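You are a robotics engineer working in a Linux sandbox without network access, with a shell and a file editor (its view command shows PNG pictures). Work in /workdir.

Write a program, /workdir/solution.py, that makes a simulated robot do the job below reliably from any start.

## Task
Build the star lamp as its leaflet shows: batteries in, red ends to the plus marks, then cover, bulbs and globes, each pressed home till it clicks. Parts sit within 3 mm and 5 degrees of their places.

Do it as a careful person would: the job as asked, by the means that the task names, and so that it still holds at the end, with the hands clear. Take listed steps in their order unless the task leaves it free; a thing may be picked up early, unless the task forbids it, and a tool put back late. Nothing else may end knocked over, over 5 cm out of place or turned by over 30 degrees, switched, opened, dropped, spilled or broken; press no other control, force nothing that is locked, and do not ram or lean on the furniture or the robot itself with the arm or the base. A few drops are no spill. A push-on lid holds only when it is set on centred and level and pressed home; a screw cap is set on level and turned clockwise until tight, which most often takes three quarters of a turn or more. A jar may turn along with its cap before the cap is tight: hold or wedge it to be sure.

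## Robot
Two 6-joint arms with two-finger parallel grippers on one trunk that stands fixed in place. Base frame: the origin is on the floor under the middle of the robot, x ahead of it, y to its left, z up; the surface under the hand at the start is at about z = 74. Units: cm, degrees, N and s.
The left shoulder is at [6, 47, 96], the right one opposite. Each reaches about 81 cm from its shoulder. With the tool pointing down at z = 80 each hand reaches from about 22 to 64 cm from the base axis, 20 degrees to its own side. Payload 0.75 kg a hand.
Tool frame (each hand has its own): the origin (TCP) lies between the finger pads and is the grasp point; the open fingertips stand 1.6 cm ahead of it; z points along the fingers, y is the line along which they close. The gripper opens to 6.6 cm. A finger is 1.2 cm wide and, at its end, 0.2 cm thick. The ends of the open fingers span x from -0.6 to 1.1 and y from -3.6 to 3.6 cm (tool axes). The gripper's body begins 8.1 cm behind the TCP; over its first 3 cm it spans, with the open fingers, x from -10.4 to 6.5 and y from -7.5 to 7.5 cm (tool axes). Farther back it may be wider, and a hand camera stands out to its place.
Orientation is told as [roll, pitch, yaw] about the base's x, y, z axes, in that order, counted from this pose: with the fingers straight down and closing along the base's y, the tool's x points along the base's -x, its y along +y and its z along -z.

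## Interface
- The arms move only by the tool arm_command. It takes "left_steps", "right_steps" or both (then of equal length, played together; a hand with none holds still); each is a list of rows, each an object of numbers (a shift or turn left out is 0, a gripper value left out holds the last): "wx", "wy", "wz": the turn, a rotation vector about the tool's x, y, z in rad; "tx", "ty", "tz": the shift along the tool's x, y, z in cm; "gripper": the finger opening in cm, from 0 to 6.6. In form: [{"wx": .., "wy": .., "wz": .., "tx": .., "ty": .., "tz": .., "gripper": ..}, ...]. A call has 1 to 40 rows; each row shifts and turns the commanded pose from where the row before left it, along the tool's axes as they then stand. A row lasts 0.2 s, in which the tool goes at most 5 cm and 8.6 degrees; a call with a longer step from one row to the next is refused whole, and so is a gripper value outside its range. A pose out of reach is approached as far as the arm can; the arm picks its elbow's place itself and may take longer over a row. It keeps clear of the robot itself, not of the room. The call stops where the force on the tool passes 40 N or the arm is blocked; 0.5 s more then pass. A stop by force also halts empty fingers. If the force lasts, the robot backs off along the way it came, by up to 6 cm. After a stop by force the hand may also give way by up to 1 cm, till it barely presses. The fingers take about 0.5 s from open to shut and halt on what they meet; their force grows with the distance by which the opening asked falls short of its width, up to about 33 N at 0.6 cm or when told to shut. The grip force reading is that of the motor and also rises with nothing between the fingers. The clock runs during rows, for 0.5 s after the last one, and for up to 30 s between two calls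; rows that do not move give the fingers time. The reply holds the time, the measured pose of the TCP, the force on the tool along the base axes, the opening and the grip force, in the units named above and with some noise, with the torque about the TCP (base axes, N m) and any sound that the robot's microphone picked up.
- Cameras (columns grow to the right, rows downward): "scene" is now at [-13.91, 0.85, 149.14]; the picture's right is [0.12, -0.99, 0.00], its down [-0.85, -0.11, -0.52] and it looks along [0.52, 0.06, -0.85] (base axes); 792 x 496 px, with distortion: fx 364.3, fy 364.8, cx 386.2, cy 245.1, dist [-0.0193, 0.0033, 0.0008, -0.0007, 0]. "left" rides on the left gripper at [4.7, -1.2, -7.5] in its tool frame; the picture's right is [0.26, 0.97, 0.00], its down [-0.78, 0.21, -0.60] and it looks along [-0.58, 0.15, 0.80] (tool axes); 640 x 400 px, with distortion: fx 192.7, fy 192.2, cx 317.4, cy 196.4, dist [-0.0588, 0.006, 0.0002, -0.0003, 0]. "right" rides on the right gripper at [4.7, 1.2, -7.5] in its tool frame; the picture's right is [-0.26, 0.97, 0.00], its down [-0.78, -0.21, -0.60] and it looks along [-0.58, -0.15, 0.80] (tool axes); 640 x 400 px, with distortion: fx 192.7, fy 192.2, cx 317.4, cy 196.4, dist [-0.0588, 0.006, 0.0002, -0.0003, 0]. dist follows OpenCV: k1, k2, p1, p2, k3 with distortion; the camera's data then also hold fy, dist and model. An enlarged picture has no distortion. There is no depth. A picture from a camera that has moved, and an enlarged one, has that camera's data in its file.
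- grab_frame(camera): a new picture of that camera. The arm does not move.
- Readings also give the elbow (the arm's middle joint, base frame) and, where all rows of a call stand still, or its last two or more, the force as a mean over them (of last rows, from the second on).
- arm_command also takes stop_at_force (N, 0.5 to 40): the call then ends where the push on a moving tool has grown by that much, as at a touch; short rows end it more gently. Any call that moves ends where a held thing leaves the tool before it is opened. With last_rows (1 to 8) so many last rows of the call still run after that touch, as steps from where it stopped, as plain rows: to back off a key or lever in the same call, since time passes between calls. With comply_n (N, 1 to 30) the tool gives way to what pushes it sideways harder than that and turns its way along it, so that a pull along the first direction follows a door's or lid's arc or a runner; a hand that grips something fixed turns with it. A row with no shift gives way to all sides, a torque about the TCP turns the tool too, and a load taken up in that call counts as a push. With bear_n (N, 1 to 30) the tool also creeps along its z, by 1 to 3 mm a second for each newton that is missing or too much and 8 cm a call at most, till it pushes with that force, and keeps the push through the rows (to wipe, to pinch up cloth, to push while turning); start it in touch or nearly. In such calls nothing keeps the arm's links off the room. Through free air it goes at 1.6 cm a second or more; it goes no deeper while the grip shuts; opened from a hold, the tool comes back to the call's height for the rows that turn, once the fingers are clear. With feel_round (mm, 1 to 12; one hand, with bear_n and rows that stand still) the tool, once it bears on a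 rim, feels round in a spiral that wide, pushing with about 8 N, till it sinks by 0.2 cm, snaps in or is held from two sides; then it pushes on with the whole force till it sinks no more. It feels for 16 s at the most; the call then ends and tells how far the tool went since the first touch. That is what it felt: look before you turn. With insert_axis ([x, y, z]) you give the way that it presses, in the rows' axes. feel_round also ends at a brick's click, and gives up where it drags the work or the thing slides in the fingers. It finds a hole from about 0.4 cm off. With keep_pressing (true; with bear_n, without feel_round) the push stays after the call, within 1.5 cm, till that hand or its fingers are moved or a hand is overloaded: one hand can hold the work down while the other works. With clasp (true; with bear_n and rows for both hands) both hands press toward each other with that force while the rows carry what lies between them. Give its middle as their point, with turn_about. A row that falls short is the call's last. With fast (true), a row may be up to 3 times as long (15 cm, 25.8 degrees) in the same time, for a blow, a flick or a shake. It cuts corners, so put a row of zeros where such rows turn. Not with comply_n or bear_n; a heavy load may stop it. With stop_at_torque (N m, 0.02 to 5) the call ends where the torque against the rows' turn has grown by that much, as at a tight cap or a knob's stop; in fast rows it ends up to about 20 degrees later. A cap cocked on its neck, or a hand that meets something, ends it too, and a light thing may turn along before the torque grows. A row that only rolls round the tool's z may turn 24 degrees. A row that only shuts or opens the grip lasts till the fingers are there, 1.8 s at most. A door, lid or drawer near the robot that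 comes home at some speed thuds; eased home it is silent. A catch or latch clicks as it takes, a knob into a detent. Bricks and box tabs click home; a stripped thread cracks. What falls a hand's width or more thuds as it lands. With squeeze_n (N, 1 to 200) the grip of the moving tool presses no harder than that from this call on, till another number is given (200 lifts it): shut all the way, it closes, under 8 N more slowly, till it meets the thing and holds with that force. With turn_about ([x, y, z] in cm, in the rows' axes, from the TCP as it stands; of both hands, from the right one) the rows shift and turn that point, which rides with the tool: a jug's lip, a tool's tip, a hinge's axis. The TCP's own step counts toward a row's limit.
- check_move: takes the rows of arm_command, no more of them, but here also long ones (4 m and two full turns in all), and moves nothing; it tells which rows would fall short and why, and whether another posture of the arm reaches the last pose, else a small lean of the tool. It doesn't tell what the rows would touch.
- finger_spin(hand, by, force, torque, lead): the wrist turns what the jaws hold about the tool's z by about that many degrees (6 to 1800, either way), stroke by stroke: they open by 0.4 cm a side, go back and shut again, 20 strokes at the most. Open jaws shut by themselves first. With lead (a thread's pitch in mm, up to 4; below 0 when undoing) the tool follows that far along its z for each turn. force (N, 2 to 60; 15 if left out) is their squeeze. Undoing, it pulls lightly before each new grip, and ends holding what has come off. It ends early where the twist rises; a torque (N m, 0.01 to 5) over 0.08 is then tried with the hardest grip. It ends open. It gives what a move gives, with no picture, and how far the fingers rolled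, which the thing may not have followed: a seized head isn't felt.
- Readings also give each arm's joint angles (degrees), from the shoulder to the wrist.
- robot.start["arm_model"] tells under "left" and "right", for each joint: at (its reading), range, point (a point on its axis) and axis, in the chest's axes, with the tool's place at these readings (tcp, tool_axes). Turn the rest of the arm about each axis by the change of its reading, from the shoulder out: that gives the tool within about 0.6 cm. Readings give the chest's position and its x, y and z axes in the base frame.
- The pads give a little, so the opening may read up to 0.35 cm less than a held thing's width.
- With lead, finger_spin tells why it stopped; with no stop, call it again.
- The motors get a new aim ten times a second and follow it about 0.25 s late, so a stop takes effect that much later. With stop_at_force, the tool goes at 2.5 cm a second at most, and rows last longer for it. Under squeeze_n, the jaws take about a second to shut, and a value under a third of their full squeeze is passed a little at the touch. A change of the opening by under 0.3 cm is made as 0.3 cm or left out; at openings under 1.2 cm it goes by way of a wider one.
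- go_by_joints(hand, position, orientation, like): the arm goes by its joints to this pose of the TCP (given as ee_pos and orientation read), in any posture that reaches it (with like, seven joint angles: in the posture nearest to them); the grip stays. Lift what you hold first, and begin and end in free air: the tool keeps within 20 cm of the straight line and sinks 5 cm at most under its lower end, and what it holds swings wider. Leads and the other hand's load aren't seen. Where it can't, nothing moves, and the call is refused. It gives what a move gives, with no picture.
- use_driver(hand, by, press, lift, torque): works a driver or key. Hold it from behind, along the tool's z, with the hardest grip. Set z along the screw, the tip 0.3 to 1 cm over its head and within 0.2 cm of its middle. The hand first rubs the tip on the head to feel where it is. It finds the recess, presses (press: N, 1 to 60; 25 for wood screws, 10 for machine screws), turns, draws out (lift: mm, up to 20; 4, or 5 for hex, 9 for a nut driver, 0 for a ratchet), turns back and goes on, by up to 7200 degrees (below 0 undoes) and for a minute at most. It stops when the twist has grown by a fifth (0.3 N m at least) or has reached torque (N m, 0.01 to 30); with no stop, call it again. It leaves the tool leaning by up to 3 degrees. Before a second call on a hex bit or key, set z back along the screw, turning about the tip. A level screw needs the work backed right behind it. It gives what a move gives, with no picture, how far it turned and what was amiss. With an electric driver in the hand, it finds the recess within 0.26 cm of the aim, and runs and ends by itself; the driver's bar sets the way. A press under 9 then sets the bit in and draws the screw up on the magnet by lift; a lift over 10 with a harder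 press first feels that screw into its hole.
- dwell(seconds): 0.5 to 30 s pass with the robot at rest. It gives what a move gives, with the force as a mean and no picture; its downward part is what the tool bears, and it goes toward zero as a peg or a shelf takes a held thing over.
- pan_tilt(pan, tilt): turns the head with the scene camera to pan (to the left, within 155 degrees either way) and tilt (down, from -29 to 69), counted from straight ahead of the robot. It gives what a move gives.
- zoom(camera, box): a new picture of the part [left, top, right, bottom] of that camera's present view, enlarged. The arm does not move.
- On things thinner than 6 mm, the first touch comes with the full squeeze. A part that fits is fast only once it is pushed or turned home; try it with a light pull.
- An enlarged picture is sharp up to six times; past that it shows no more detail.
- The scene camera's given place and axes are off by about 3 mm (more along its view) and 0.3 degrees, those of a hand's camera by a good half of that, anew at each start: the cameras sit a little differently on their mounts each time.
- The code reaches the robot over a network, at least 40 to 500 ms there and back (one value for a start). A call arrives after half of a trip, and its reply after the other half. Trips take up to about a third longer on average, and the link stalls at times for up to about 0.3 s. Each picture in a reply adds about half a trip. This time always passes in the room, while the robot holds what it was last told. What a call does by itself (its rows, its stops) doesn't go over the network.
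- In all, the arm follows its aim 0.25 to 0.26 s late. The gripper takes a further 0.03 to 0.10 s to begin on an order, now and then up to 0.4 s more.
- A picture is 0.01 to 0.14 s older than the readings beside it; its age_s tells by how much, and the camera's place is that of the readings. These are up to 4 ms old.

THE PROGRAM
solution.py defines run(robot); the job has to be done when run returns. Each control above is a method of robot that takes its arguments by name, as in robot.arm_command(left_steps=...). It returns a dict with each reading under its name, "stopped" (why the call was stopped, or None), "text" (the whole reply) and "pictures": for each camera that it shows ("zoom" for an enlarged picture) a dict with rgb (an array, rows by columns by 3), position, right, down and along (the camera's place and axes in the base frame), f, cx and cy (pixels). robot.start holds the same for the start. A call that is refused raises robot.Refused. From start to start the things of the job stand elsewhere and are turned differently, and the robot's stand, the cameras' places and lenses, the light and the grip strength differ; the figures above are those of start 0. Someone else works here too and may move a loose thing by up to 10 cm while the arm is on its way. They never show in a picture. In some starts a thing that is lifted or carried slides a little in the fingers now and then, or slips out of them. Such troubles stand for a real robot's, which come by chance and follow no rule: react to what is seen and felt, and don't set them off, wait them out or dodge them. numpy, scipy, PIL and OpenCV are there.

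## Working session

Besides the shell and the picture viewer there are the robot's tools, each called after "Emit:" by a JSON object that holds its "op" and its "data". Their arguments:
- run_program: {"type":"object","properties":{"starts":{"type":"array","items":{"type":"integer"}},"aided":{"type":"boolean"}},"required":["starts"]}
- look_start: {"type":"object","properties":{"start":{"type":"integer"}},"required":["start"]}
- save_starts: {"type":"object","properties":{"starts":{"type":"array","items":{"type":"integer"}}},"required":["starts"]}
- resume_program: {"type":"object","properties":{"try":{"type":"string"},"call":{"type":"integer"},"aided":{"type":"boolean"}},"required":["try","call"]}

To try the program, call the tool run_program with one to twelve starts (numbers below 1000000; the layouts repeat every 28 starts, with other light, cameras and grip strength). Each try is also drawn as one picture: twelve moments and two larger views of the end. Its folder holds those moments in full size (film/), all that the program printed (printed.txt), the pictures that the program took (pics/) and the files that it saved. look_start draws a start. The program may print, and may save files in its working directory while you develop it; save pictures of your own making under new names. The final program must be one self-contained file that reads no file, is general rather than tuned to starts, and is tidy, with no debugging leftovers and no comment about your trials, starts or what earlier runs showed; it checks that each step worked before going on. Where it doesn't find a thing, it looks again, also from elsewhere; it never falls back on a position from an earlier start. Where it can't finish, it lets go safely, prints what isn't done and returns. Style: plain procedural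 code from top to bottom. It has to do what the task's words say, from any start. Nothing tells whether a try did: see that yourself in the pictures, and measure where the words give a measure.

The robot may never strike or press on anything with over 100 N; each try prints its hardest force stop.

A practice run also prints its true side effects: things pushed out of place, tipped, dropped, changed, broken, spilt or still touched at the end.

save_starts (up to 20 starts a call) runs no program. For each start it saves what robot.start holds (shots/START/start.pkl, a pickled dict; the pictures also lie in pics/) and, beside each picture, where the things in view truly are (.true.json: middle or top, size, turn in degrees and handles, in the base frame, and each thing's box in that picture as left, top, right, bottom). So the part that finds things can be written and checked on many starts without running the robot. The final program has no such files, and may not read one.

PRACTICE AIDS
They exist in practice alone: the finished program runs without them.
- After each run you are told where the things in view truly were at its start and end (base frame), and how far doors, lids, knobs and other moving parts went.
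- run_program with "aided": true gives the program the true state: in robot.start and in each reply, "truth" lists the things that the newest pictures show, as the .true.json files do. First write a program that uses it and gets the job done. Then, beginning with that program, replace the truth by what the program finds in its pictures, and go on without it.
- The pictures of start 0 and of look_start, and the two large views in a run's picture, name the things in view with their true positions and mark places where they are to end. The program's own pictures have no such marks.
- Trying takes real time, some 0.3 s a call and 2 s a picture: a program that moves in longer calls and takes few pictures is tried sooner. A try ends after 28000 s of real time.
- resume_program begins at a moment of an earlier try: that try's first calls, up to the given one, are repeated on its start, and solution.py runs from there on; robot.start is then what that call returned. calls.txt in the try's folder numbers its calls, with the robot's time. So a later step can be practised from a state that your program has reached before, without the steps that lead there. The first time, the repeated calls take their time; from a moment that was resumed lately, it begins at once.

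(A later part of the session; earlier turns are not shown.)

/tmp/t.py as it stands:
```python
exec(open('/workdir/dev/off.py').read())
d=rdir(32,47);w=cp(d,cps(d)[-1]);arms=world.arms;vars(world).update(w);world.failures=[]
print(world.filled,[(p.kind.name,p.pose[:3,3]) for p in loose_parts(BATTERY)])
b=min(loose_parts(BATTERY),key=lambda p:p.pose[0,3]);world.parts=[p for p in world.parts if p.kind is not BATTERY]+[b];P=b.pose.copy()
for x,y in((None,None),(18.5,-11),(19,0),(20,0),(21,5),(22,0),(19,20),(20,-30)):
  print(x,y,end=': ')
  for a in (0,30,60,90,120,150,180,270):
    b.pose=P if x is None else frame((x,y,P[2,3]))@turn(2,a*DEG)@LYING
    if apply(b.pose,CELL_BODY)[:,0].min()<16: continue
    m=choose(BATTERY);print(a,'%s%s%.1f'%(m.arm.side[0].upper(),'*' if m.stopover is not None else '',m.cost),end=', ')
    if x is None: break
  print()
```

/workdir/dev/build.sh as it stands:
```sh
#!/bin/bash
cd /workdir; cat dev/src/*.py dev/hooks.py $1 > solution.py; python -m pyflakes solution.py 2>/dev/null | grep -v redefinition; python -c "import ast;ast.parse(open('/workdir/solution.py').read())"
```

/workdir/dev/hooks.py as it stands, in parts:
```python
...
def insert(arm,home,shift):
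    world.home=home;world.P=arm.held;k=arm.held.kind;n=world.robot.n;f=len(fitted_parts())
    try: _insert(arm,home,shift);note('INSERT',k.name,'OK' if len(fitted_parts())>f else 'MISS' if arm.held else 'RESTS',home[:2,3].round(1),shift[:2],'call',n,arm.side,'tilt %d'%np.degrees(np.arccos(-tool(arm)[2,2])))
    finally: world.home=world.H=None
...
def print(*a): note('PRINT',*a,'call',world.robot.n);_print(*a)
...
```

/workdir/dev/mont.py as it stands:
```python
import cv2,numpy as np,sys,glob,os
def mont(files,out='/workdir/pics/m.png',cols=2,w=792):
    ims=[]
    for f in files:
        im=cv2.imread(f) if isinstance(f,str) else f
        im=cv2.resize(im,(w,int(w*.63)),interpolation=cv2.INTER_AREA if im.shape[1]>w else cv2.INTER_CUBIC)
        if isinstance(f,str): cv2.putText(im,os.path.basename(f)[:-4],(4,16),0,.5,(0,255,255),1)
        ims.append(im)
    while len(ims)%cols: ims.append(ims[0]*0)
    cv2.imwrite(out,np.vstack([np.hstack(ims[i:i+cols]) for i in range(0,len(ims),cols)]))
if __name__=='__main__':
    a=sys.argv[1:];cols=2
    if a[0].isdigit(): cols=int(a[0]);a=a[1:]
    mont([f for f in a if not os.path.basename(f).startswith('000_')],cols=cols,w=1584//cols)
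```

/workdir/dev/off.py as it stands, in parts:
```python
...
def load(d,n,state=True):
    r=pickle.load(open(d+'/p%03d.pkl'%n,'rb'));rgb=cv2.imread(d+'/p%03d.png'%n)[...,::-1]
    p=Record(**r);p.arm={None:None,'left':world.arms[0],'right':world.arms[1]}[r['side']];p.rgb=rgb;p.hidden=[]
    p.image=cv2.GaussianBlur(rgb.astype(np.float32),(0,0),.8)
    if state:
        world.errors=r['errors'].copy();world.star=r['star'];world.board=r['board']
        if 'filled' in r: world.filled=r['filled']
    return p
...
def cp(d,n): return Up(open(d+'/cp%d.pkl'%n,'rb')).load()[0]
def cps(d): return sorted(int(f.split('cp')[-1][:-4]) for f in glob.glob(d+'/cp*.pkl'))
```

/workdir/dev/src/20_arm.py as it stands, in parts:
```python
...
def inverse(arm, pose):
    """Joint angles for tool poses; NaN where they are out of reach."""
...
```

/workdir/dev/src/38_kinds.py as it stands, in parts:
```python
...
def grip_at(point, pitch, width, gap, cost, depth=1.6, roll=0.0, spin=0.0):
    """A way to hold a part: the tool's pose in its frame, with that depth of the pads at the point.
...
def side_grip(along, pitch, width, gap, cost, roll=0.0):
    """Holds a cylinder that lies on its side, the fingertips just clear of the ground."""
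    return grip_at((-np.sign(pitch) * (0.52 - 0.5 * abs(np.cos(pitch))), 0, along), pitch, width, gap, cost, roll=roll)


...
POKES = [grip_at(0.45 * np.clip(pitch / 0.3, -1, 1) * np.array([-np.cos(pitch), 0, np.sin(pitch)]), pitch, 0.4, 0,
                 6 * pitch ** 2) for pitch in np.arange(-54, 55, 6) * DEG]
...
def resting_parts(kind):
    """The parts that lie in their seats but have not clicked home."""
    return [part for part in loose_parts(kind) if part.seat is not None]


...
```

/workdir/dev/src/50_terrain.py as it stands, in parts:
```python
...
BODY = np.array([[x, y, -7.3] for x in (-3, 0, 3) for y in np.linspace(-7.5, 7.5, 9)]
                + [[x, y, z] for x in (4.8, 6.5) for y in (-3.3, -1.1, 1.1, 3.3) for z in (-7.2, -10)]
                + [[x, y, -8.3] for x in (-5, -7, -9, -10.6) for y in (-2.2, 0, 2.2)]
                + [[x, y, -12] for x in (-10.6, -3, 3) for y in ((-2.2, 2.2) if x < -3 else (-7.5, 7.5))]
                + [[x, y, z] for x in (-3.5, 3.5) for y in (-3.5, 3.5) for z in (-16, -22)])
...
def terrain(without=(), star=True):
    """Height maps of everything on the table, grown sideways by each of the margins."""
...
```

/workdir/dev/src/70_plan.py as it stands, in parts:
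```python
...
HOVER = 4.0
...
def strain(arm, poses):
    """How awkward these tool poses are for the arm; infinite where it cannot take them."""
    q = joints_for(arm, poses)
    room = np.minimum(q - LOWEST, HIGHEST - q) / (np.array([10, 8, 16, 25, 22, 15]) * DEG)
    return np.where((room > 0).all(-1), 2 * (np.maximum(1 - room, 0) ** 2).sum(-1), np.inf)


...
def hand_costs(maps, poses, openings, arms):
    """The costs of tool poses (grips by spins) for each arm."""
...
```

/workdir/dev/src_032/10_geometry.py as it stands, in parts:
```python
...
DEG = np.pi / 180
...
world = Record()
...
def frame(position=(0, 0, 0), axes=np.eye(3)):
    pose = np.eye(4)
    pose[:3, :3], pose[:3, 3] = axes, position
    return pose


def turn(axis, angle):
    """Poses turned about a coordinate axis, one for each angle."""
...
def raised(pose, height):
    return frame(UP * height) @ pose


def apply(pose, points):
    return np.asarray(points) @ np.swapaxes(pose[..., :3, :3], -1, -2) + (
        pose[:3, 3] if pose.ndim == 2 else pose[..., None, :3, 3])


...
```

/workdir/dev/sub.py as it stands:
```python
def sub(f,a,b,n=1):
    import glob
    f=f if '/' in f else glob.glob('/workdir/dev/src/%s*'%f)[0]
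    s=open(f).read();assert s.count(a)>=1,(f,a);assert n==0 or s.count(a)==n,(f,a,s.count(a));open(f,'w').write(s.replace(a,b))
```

```bash
cd /workdir; cat > /tmp/e.py <<'EOF'
import sys;sys.path.insert(0,'/workdir/dev')
from sub import sub
sub('38',"""for along in (0, -0.8, 0.8) for gap in (0.4, 0.8)],""","""for along in (0, -0.8, 0.8) for gap in (0.4, 0.8)]
    + [side_grip(0, np.pi / 2, 5.0, 0.6, 1.5, roll) for roll in (-np.pi / 2, np.pi / 2)],""")
EOF
python /tmp/e.py; python /tmp/t.py; python dev/t_plan.py 13; ls shots; cat > /tmp/t2.py <<'EOF'
import pickle,json,glob,numpy as np
s=pickle.load(open('/workdir/shots/13/start.pkl','rb'));print(s['arm_model']['left']['range'])
for d in sorted(glob.glob('/workdir/shots/*'),key=lambda d:int(d.split('/')[-1])):
    T={}
    for f in glob.glob(d+'/**/*.true.json',recursive=True):
        j=json.load(open(f))
        for t in (j if isinstance(j,list) else j.get('things',[])):
            c=t.get('centre',t.get('middle'));T[(t['name'],tuple(c))]=c
    r=sorted([(round(min(np.hypot(c[0]-6,c[1]-47),np.hypot(c[0]-6,c[1]+47)),1),k[0].split()[-1],c[:2]) for k,c in T.items() if k[0].split()[-1] in('globe','bulb','battery','cover')])
    print(d.split('/')[-1],len(r),r[-2:],[c[:2] for k,c in T.items() if 'marq' in k[0]])
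EOF
python /tmp/t2.py
```

```text
{'battery': [0], 'cover': [], 'bulb': [], 'globe': []} [('battery', array([ 19.23, -12.28,  74.38]))]
None None: 0 R*7.3, 
18.5 -11: 0 R*5.7, 60 Linf, 90 Linf, 120 Linf, 150 Linf, 180 R*5.8, 270 Linf, 
19 0: 0 L*4.6, 30 L*7.2, 60 Linf, 90 R*9.8, 120 Linf, 150 L4.9, 180 L2.1, 270 L*9.8, 
20 0: 0 L*3.8, 30 L*6.4, 60 Linf, 90 L*6.1, 120 Linf, 150 L3.1, 180 L1.3, 270 L*6.1, 
21 5: 0 L*3.4, 30 L*4.8, 60 R*6.4, 90 L*6.0, 120 L*6.1, 150 L2.1, 180 L1.1, 270 L*6.0, 
22 0: 0 R*3.2, 30 R*4.2, 60 R*6.1, 90 L*5.9, 120 L*6.1, 150 L1.9, 180 L1.1, 270 R*5.9, 
19 20: 0 L*4.6, 30 L*7.2, 60 Linf, 90 L*9.8, 120 Linf, 150 L3.3, 180 L2.1, 270 L*9.8, 
20 -30: 0 R*4.1, 30 R*5.6, 60 Linf, 90 R*6.1, 120 Linf, 150 R*5.5, 180 R*4.0, 270 R*6.1, 
13 [54.  0.] | ba SLIDE [-2.8  3.4] R3.4, R*2.9, L0.9, | co R0.7, | bu L0.0, L1.5, L3.7, R*2.0, R0.0, L*5.2, L0.2, | gl L0.0, R0.0, L0.0, R0.0, Linf [70. 10.], 10s
0
1
10
11
12
13
14
15
16
17
18
19
2
20
21
22
23
24
25
26
27
28
29
3
4
5
6
7
8
9
[[-175.0, 175.0], [-104.0, 70.0], [0.0, 0.0], [2.0, 178.0], [-175.0, 175.0], [-105.0, 126.0], [-175.0, 175.0]]
0 13 [(np.float64(66.0), 'globe', [70.3, -32.2]), (np.float64(66.8), 'globe', [68.7, -24.0])] [[56.1, 0.0]]
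1 13 [(np.float64(66.2), 'globe', [68.1, 24.0]), (np.float64(67.1), 'globe', [70.6, -29.0])] [[56.1, 0.0]]
2 13 [(np.float64(63.5), 'globe', [64.5, 22.2]), (np.float64(65.4), 'globe', [67.7, -25.4])] [[56.1, -5.0]]
3 13 [(np.float64(68.7), 'globe', [71.3, -25.7]), (np.float64(70.0), 'globe', [68.3, -15.1])] [[56.1, 0.0]]
4 13 [(np.float64(56.2), 'globe', [60.3, -32.7]), (np.float64(63.3), 'globe', [67.3, -31.4])] [[56.1, 0.0]]
5 13 [(np.float64(64.4), 'globe', [65.0, -21.1]), (np.float64(72.9), 'globe', [72.9, 18.0])] [[61.1, -5.0]]
6 13 [(np.float64(59.4), 'globe', [58.7, -19.6]), (np.float64(68.6), 'globe', [69.0, -19.9])] [[56.1, 0.0]]
7 13 [(np.float64(67.8), 'globe', [66.7, 16.9]), (np.float64(68.3), 'globe', [72.0, -29.3])] [[56.1, -5.0]]
8 13 [(np.float64(65.3), 'globe', [65.3, -19.7]), (np.float64(65.6), 'globe', [69.0, 28.8])] [[56.1, 0.0]]
9 13 [(np.float64(68.2), 'globe', [68.8, -20.4]), (np.float64(68.5), 'globe', [67.7, 17.2])] [[56.1, -5.0]]
10 13 [(np.float64(57.5), 'globe', [59.4, -25.8]), (np.float64(66.7), 'globe', [70.9, -31.7])] [[56.1, 0.0]]
11 13 [(np.float64(64.0), 'globe', [65.9, 24.6]), (np.float64(70.5), 'globe', [73.1, -25.4])] [[56.1, 0.0]]
12 13 [(np.float64(64.3), 'globe', [67.0, -26.6]), (np.float64(66.0), 'globe', [65.9, 19.2])] [[56.1, 0.0]]
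13 13 [(np.float64(66.7), 'globe', [68.4, -23.3]), (np.float64(74.5), 'globe', [70.6, 9.8])] [[56.1, 0.0]]
14 13 [(np.float64(64.4), 'globe', [64.5, -20.0]), (np.float64(69.0), 'globe', [71.2, -24.3])] [[56.1, 0.0]]
15 13 [(np.float64(70.8), 'globe', [71.9, 21.2]), (np.float64(71.6), 'globe', [76.7, -36.0])] [[61.1, -5.0]]
16 13 [(np.float64(66.0), 'globe', [68.8, -26.8]), (np.float64(72.2), 'globe', [65.4, 5.9])] [[56.1, -10.0]]
17 13 [(np.float64(59.9), 'globe', [61.3, 24.0]), (np.float64(65.4), 'globe', [61.2, 11.9])] [[56.1, -5.0]]
18 13 [(np.float64(66.7), 'globe', [70.1, -28.4]), (np.float64(74.2), 'globe', [75.2, 20.1])] [[61.1, 5.0]]
19 13 [(np.float64(58.7), 'globe', [60.9, -26.2]), (np.float64(65.9), 'globe', [65.3, -18.3])] [[56.1, 10.0]]
20 13 [(np.float64(64.5), 'globe', [66.3, 24.1]), (np.float64(65.9), 'globe', [64.9, -17.4])] [[56.1, 0.0]]
21 13 [(np.float64(64.4), 'globe', [68.0, -29.4]), (np.float64(68.4), 'globe', [68.0, -18.2])] [[56.1, 0.0]]
22 13 [(np.float64(62.2), 'globe', [65.1, 27.6]), (np.float64(67.5), 'globe', [69.8, -24.9])] [[56.1, 5.0]]
23 13 [(np.float64(67.1), 'globe', [65.3, -15.6]), (np.float64(70.6), 'globe', [70.5, 18.4])] [[56.1, 10.0]]
24 13 [(np.float64(61.8), 'globe', [61.0, -18.9]), (np.float64(68.1), 'globe', [70.8, -26.1])] [[56.1, 0.0]]
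25 13 [(np.float64(65.1), 'globe', [68.2, -27.9]), (np.float64(68.2), 'globe', [69.0, 21.0])] [[56.1, -5.0]]
26 13 [(np.float64(63.4), 'globe', [66.1, 26.7]), (np.float64(69.4), 'globe', [71.8, -25.0])] [[56.1, 5.0]]
27 13 [(np.float64(63.3), 'globe', [67.9, -33.7]), (np.float64(68.3), 'globe', [68.2, 18.8])] [[56.1, 0.0]]
28 13 [(np.float64(66.0), 'globe', [70.3, -32.2]), (np.float64(66.8), 'globe', [68.7, -24.0])] [[56.1, 0.0]]
29 13 [(np.float64(66.2), 'globe', [68.1, 24.0]), (np.float64(67.1), 'globe', [70.6, -29.0])] [[56.1, 0.0]]
```

```bash
cd /workdir; cat > /tmp/t2.py <<'EOF'
exec(open('/workdir/dev/off.py').read())
for d in sorted(glob.glob('runs/032_start*')):
    w=cp(d,cps(d)[-1]);print(d[-2:],w['errors'][:6]/DEG,w['errors'][12:18]/DEG)
world.errors=np.zeros(36);a=world.arms[0]
for R in (72.9,74.5,76):
  for depth,up in((0.95,0),(1.4,0),(1.4,0.3)):
    print(R,depth,up,end=': ')
    for t in (42,48,54,60):
        P=frame((6+R,47,77+up))@turn(1,(180-t)*DEG)@turn(2,np.pi)@frame((-.365,0,-depth));q=inverse(a,P)/DEG
        print(t,q[1:3].round(1),'low %.1f'%apply(P,BODY)[:,2].min(),end=' ')
    print()
    for t in (42,48,54,60):
        P=frame((6+R,47,77+up))@turn(1,(180-t)*DEG)@frame((-.365,0,-depth));q=inverse(a,P)/DEG
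        print('   ',t,q[1:3].round(1),'low %.1f'%apply(P,BODY)[:,2].min(),end=' ')
    print()
EOF
python /tmp/t2.py; python dev/mont.py 2 shots/13/pics/000_scene.png shots/18/pics/000_scene.png 2>/dev/null; cp shots/13/pics/000_scene.png /tmp/a.png; cp shots/18/pics/000_scene.png /tmp/b.png; python dev/mont.py 2 /tmp/a.png /tmp/b.png; grep "PLAN globe" runs/032_start33/log.txt runs/032_start44/log.txt
```

```text
30 [ 0.3  -0.2   0.38 -1.64 -1.02  0.49] [-0.05  0.12 -0.13  0.12  0.14  1.74]
31 [-1.3   0.38 -0.48  2.45 -0.88  0.38] [-0.71  0.24 -0.36  1.69  0.96 -2.53]
32 [-1.82  0.38 -0.45  4.05 -1.52  1.94] [ 1.04  0.27 -0.31 -2.3  -1.01  0.9 ]
33 [-1.36  0.14 -0.37  1.21 -1.35  1.5 ] [-0.03 -0.09  0.15 -1.5   1.85 -0.34]
35 [-0.18 -0.01  0.17 -0.08 -1.68 -1.47] [-0.34  0.08 -0.14  1.1  -0.57  5.1 ]
44 [ 1.03 -0.37  1.05 -1.45 -0.42 -0.16] [ 0.64  0.09 -0.16  0.23 -1.17 -0.98]
45 [-0.19  0.27 -0.08  1.9   0.96 -0.58] [ 0.73  0.04  0.14  0.34 -1.83 -1.67]
47 [-2.59  0.5  -0.03  3.97 -1.63 -2.77] [ 0.62  0.4   0.81 -2.6   0.6  -4.14]
72.9 0.95 0: 42 [68.4 39.5] low 76.5 48 [65.4 48.8] low 75.0 54 [64.2 55.1] low 73.6 60 [64.2 59.4] low 72.1 
    42 [70.  35.2] low 79.0     48 [66.2 46.2] low 77.9     54 [64.5 53.3] low 76.8     60 [64.1 58.2] low 75.8 
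72.9 1.4 0: 42 [66.9 41.9] low 76.9 48 [64.1 50.9] low 75.3 54 [63.  57.1] low 73.8 60 [63.  61.3] low 72.4 
    42 [68.3 38. ] low 79.3     48 [64.8 48.3] low 78.2     54 [63.2 55.3] low 77.1     60 [62.9 60.1] low 76.0 
72.9 1.4 0.3: 42 [66.5 42. ] low 77.2 48 [63.8 51. ] low 75.6 54 [62.6 57.2] low 74.1 60 [62.6 61.5] low 72.7 
    42 [68.  38.1] low 79.6     48 [64.5 48.5] low 78.5     54 [62.9 55.4] low 77.4     60 [62.5 60.3] low 76.3 
74.5 0.95 0: 42 [77.2 21.5] low 76.5 48 [70.7 38. ] low 75.0 54 [68.4 46.2] low 73.6 60 [67.8 51.4] low 72.1 
    42 [nan nan] low 79.0     48 [72.  34.1] low 77.9     54 [68.9 43.9] low 76.8     60 [67.9 49.9] low 75.8 
74.5 1.4 0: 42 [74.3 26.8] low 76.9 48 [69.  40.7] low 75.3 54 [67.  48.6] low 73.8 60 [66.5 53.7] low 72.4 
    42 [79.3 15.6] low 79.3     48 [70.2 37.3] low 78.2     54 [67.5 46.4] low 77.1     60 [66.6 52.3] low 76.0 
74.5 1.4 0.3: 42 [73.9 27.1] low 77.2 48 [68.6 40.9] low 75.6 54 [66.6 48.8] low 74.1 60 [66.1 53.9] low 72.7 
    42 [78.7 16.3] low 79.6     48 [69.8 37.4] low 78.5     54 [67.1 46.6] low 77.4     60 [66.2 52.5] low 76.3 
76 0.95 0: 42 [nan nan] low 76.5 48 [79.8 19.2] low 75.0 54 [73.7 35.1] low 73.6 60 [72.1 42.3] low 72.1 
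    42 [nan nan] low 79.0     48 [nan nan] low 77.9     54 [74.9 31.5] low 76.8     60 [72.4 40.3] low 75.8 
76 1.4 0: 42 [nan nan] low 76.9 48 [76.2 26. ] low 75.3 54 [71.9 38.5] low 73.8 60 [70.6 45.1] low 72.4 
    42 [nan nan] low 79.3     48 [80.4 16.3] low 78.2     54 [72.8 35.4] low 77.1     60 [70.8 43.3] low 76.0 
76 1.4 0.3: 42 [nan nan] low 77.2 48 [75.7 26.4] low 75.6 54 [71.4 38.7] low 74.1 60 [70.1 45.4] low 72.7 
    42 [nan nan] low 79.6     48 [79.8 17.2] low 78.5     54 [72.3 35.6] low 77.4     60 [70.4 43.6] low 76.3 
runs/032_start33/log.txt:  719 PLAN globe [ 62.23 -39.65  76.79] right  call 374 cost 0.0 pitch -6 tilt 6 open 5.2
runs/032_start33/log.txt:  779 PLAN globe [ 64.38 -21.65  76.79] right  call 408 cost 0.0 pitch 42 tilt 42 open 5.2
runs/032_start33/log.txt:  829 PLAN globe [ 67.01 -34.2   76.79] right  call 440 cost 0.0 pitch 24 tilt 24 open 5.2
runs/032_start33/log.txt:  880 PLAN globe [57.37 17.65 76.79] left  call 472 cost 0.2 pitch 42 tilt 42 open 5.2
runs/032_start33/log.txt:  940 PLAN globe [72.38 17.17 76.79] left stop call 506 cost 5.3 pitch -54 tilt 54 open 5.2
runs/032_start33/log.txt:  981 PLAN globe [34.07 -0.02 76.15] right  call 525 cost 0.2 pitch 36 tilt 36 open 5.2
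runs/032_start44/log.txt:  789 PLAN globe [ 58.6  -41.59  76.84] right  call 399 cost 0.0 pitch -6 tilt 6 open 5.2
runs/032_start44/log.txt:  848 PLAN globe [ 66.05 -42.13  76.84] right  call 433 cost 0.0 pitch 30 tilt 30 open 5.2
runs/032_start44/log.txt:  906 PLAN globe [64.61 21.09 76.84] left  call 465 cost 0.0 pitch 36 tilt 36 open 5.2
runs/032_start44/log.txt:  993 PLAN globe [ 68.6  -26.18  76.84] right  call 508 cost 0.2 pitch 36 tilt 36 open 5.2
runs/032_start44/log.txt: 1068 PLAN globe [64.95  6.3  76.84] left  call 543 cost 2.2 pitch 42 tilt 42 open 5.2
```

View /workdir/pics/m.png

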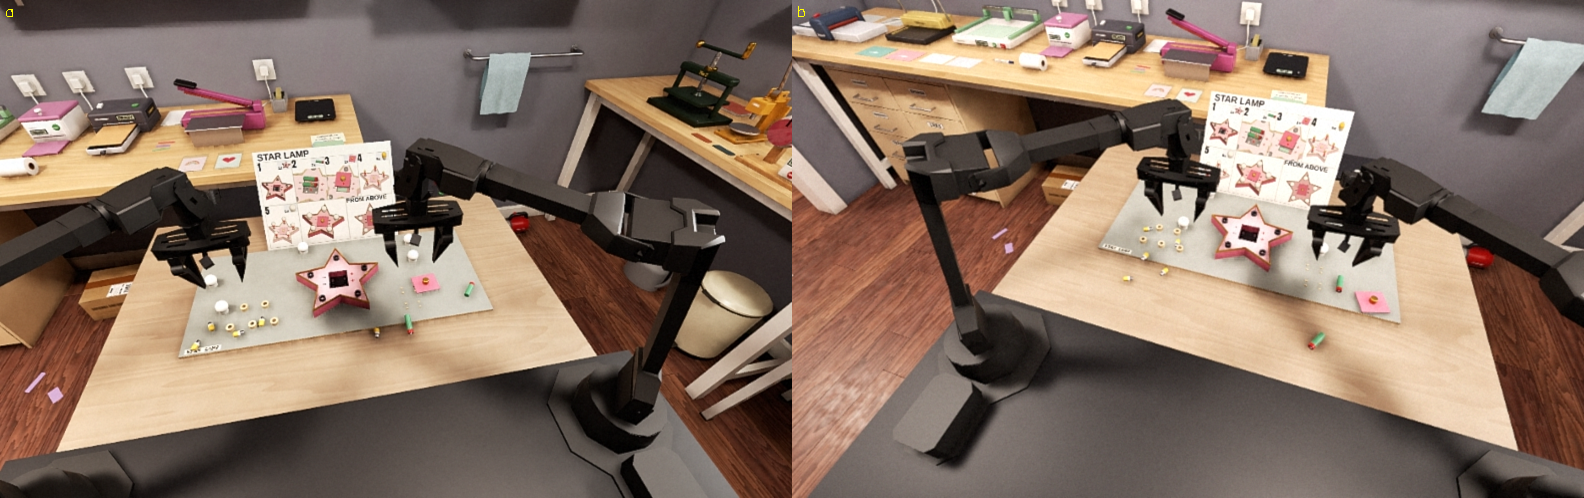

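```bash
cd /workdir; cat > /tmp/e.py <<'EOF'
import sys;sys.path.insert(0,'/workdir/dev')
from sub import sub
sub('20',"HIGHEST = np.array([165, 66, 160","HIGHEST = np.array([165, 69.3, 160")
sub('70',"HOVER = 4.0\n","HOVER = 4.0\nPUSH = 2.4      # how far the aim lies below a hand that presses\n")
sub('70','''def hand_costs(maps, poses, openings, arms):''','''def hand_costs(maps, poses, openings, arms, push=0.0):''')
sub('70','''np.array([np.maximum(strain(arm, poses[chosen]), strain(arm, raised(poses[chosen], HOVER))) for arm in arms])''',
 '''np.max([[strain(arm, raised(poses[chosen], height)) for arm in arms] for height in (-push, HOVER)], 0)''')
sub('70',"[grip.width + 0.4 for grip in grips], arms)","[grip.width + 0.4 for grip in grips], arms, PUSH)")
sub('85',"""    costs = hand_costs(terrain(resting_parts(kind)), world.star @ poses, [poke.opening for poke in POKES], world.arms)
""","""    maps = terrain(resting_parts(kind))
    costs = hand_costs(maps, world.star @ poses, [poke.opening for poke in POKES], world.arms, PUSH)
""")
sub('38',"""for pitch in np.arange(-60, 61, 6) * DEG for gap in (0.5, 1.0)],""","""for pitch in np.arange(-60, 61, 6) * DEG for gap in (0.5, 1.0)]
    + [grip_at((0, 0, 0.15), pitch * DEG, 3.2, 0.7, 1.2, 1.35) for pitch in (-60, -56, -52, 48, 52, 56)],""")
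EOF
python /tmp/e.py; nproc; (python dev/t_plan.py 13 5 16 15 0 1 3 4 > /tmp/a.txt & python dev/t_plan.py 6 7 8 9 10 11 12 14 19 > /tmp/b.txt; wait); cat /tmp/a.txt /tmp/b.txt
```

```text
2
13 [54.  0.] | ba SLIDE [-2.8  3.4] R3.2, R*2.9, L0.8, | co R0.7, | bu L0.0, L1.5, L3.7, R*2.0, R0.0, L*5.2, L0.2, | gl L0.0, R0.0, L0.0, R0.0, L*4.7, L0.2, 12s
5 [60. -5.] | ba SLIDE [-4.4  0. ] R0.9, R1.5, | co R0.3, | bu L0.0, L0.3, L0.8, L*2.0, R0.0, L*2.7, R0.5, | gl R0.0, R0.0, L0.0, R0.0, L*4.8, R1.4, 9s
16 [55. -9.] | ba R0.3, R1.8, | co R0.1, | bu L0.0, L0.2, L2.6, L*4.9, R0.0, L*8.4 [38. 11.], R0.2, | gl R0.0, R0.0, R0.0, L0.1, L*2.9, R0.2, 7s
15 [60. -5.] | ba SLIDE [-4.4  0. ] R0.9, R1.5, | co R0.3, | bu L0.0, L0.3, L1.4, L*2.0, R0.0, L*3.3, R0.4, | gl R0.0, R0.0, L0.0, R0.5, L*3.5, R1.4, 8s
0 [54.  0.] | ba R2.4, SLIDE [-4.  -1.9] R1.2, | co R0.3, | bu L0.0, L0.1, L1.7, L*2.0, R0.0, L*2.2, R0.2, | gl L0.0, R0.0, L0.0, R0.0, R0.2, 12s
1 [55.  0.] | ba SLIDE [-4.4  0. ] R0.7, R1.3, | co R0.3, | bu L0.0, L0.0, L0.0, L0.4, L1.5, | gl L0.0, R0.0, R0.0, L0.0, R0.5, 9s
3 [54.  1.] | ba R2.3, R*3.8, L1.8, | co R0.8, | bu L0.0, L0.0, L2.9, L*4.2, L0.0, R*8.2 [ 38. -14.], R0.0, | gl L0.0, R0.0, L0.0, SLIDE [-4.4  0. ] R0.0, R1.1, 9s
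4 [54. -0.] | ba SLIDE [-4.  -1.9] R0.3, R1.1, | co R0.1, | bu L0.0, L0.2, L0.8, L1.1, L*2.0, R0.0, | gl R0.0, R0.0, L0.0, L0.0, R0.2, 9s
6 [55. -0.] | ba R3.2, SLIDE [-4.  -1.9] R1.2, | co R0.3, | bu L0.0, L0.0, L0.0, L1.1, L*2.1, R0.0, | gl L0.0, R0.0, L0.0, R0.0, R0.2, 12s
7 [55. -5.] | ba R0.7, R2.5, | co R0.3, | bu L0.0, L0.1, L0.3, R2.1, L*2.3, R0.3, | gl R0.0, L0.0, R0.0, L0.0, R0.9, 6s
8 [54. -1.] | ba R1.4, R3.0, | co R0.7, | bu L0.0, L0.0, L0.0, L*2.0, R0.0, R*2.8, R0.8, | gl R0.0, L0.0, R0.0, SLIDE [-4.4  0. ] L0.0, R0.3, 8s
9 [55. -5.] | ba R0.7, R1.3, | co R0.3, | bu L0.0, L0.0, L0.1, L*2.0, R0.0, L*5.3, R0.3, | gl R0.0, R0.0, L0.0, L0.0, R0.9, 7s
10 [55.  1.] | ba SLIDE [-4.4  0. ] R0.8, R1.3, | co R0.6, | bu L0.0, L0.0, L0.0, L0.7, L2.5, | gl L0.0, R0.0, R0.0, L0.0, R1.0, 9s
11 [55.  0.] | ba SLIDE [-2.8  3.4] R3.2, R*2.9, L0.9, | co R0.9, | bu L0.0, L0.7, L1.0, L*2.0, R0.0, L*2.6, L0.2, | gl R0.0, L0.0, L0.0, R0.0, R*2.3, L0.2, 11s
12 [55.  0.] | ba SLIDE [-4.4  0. ] R0.6, R1.7, | co R0.3, | bu L0.0, L0.0, L0.6, L3.6, L*5.0, R0.0, | gl R0.0, R0.0, R0.0, L0.0, L0.5, 9s
14 [54.  0.] | ba SLIDE [-4.  -1.9] R0.3, R1.1, | co R0.3, | bu L0.0, L0.0, L1.1, L3.0, L*2.0, R0.0, | gl L0.0, L0.0, R0.0, R0.0, R0.2, 9s
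19 [55. 10.] | ba L*2.5, L0.3, R*3.1, L1.1, | co R*2.1, L0.1, | bu L0.0, L0.0, L0.0, L3.9, L*2.1, R0.1, | gl L0.0, L0.0, R0.1, R*2.0, L0.0, R*2.2, L0.2, 10s
```

```bash
cd /workdir; cat > /tmp/e.py <<'EOF'
import sys;sys.path.insert(0,'/workdir/dev')
from sub import sub
sub('70','(10 if world.slides else 1.2)','(10 if world.slides else 4 if world.filled["bulb"] else 1.2)')
EOF
python /tmp/e.py; echo > /tmp/t0.py; dev/build.sh /tmp/t0.py; cp -r dev/src dev/src_033
```

```text
(no output)
```

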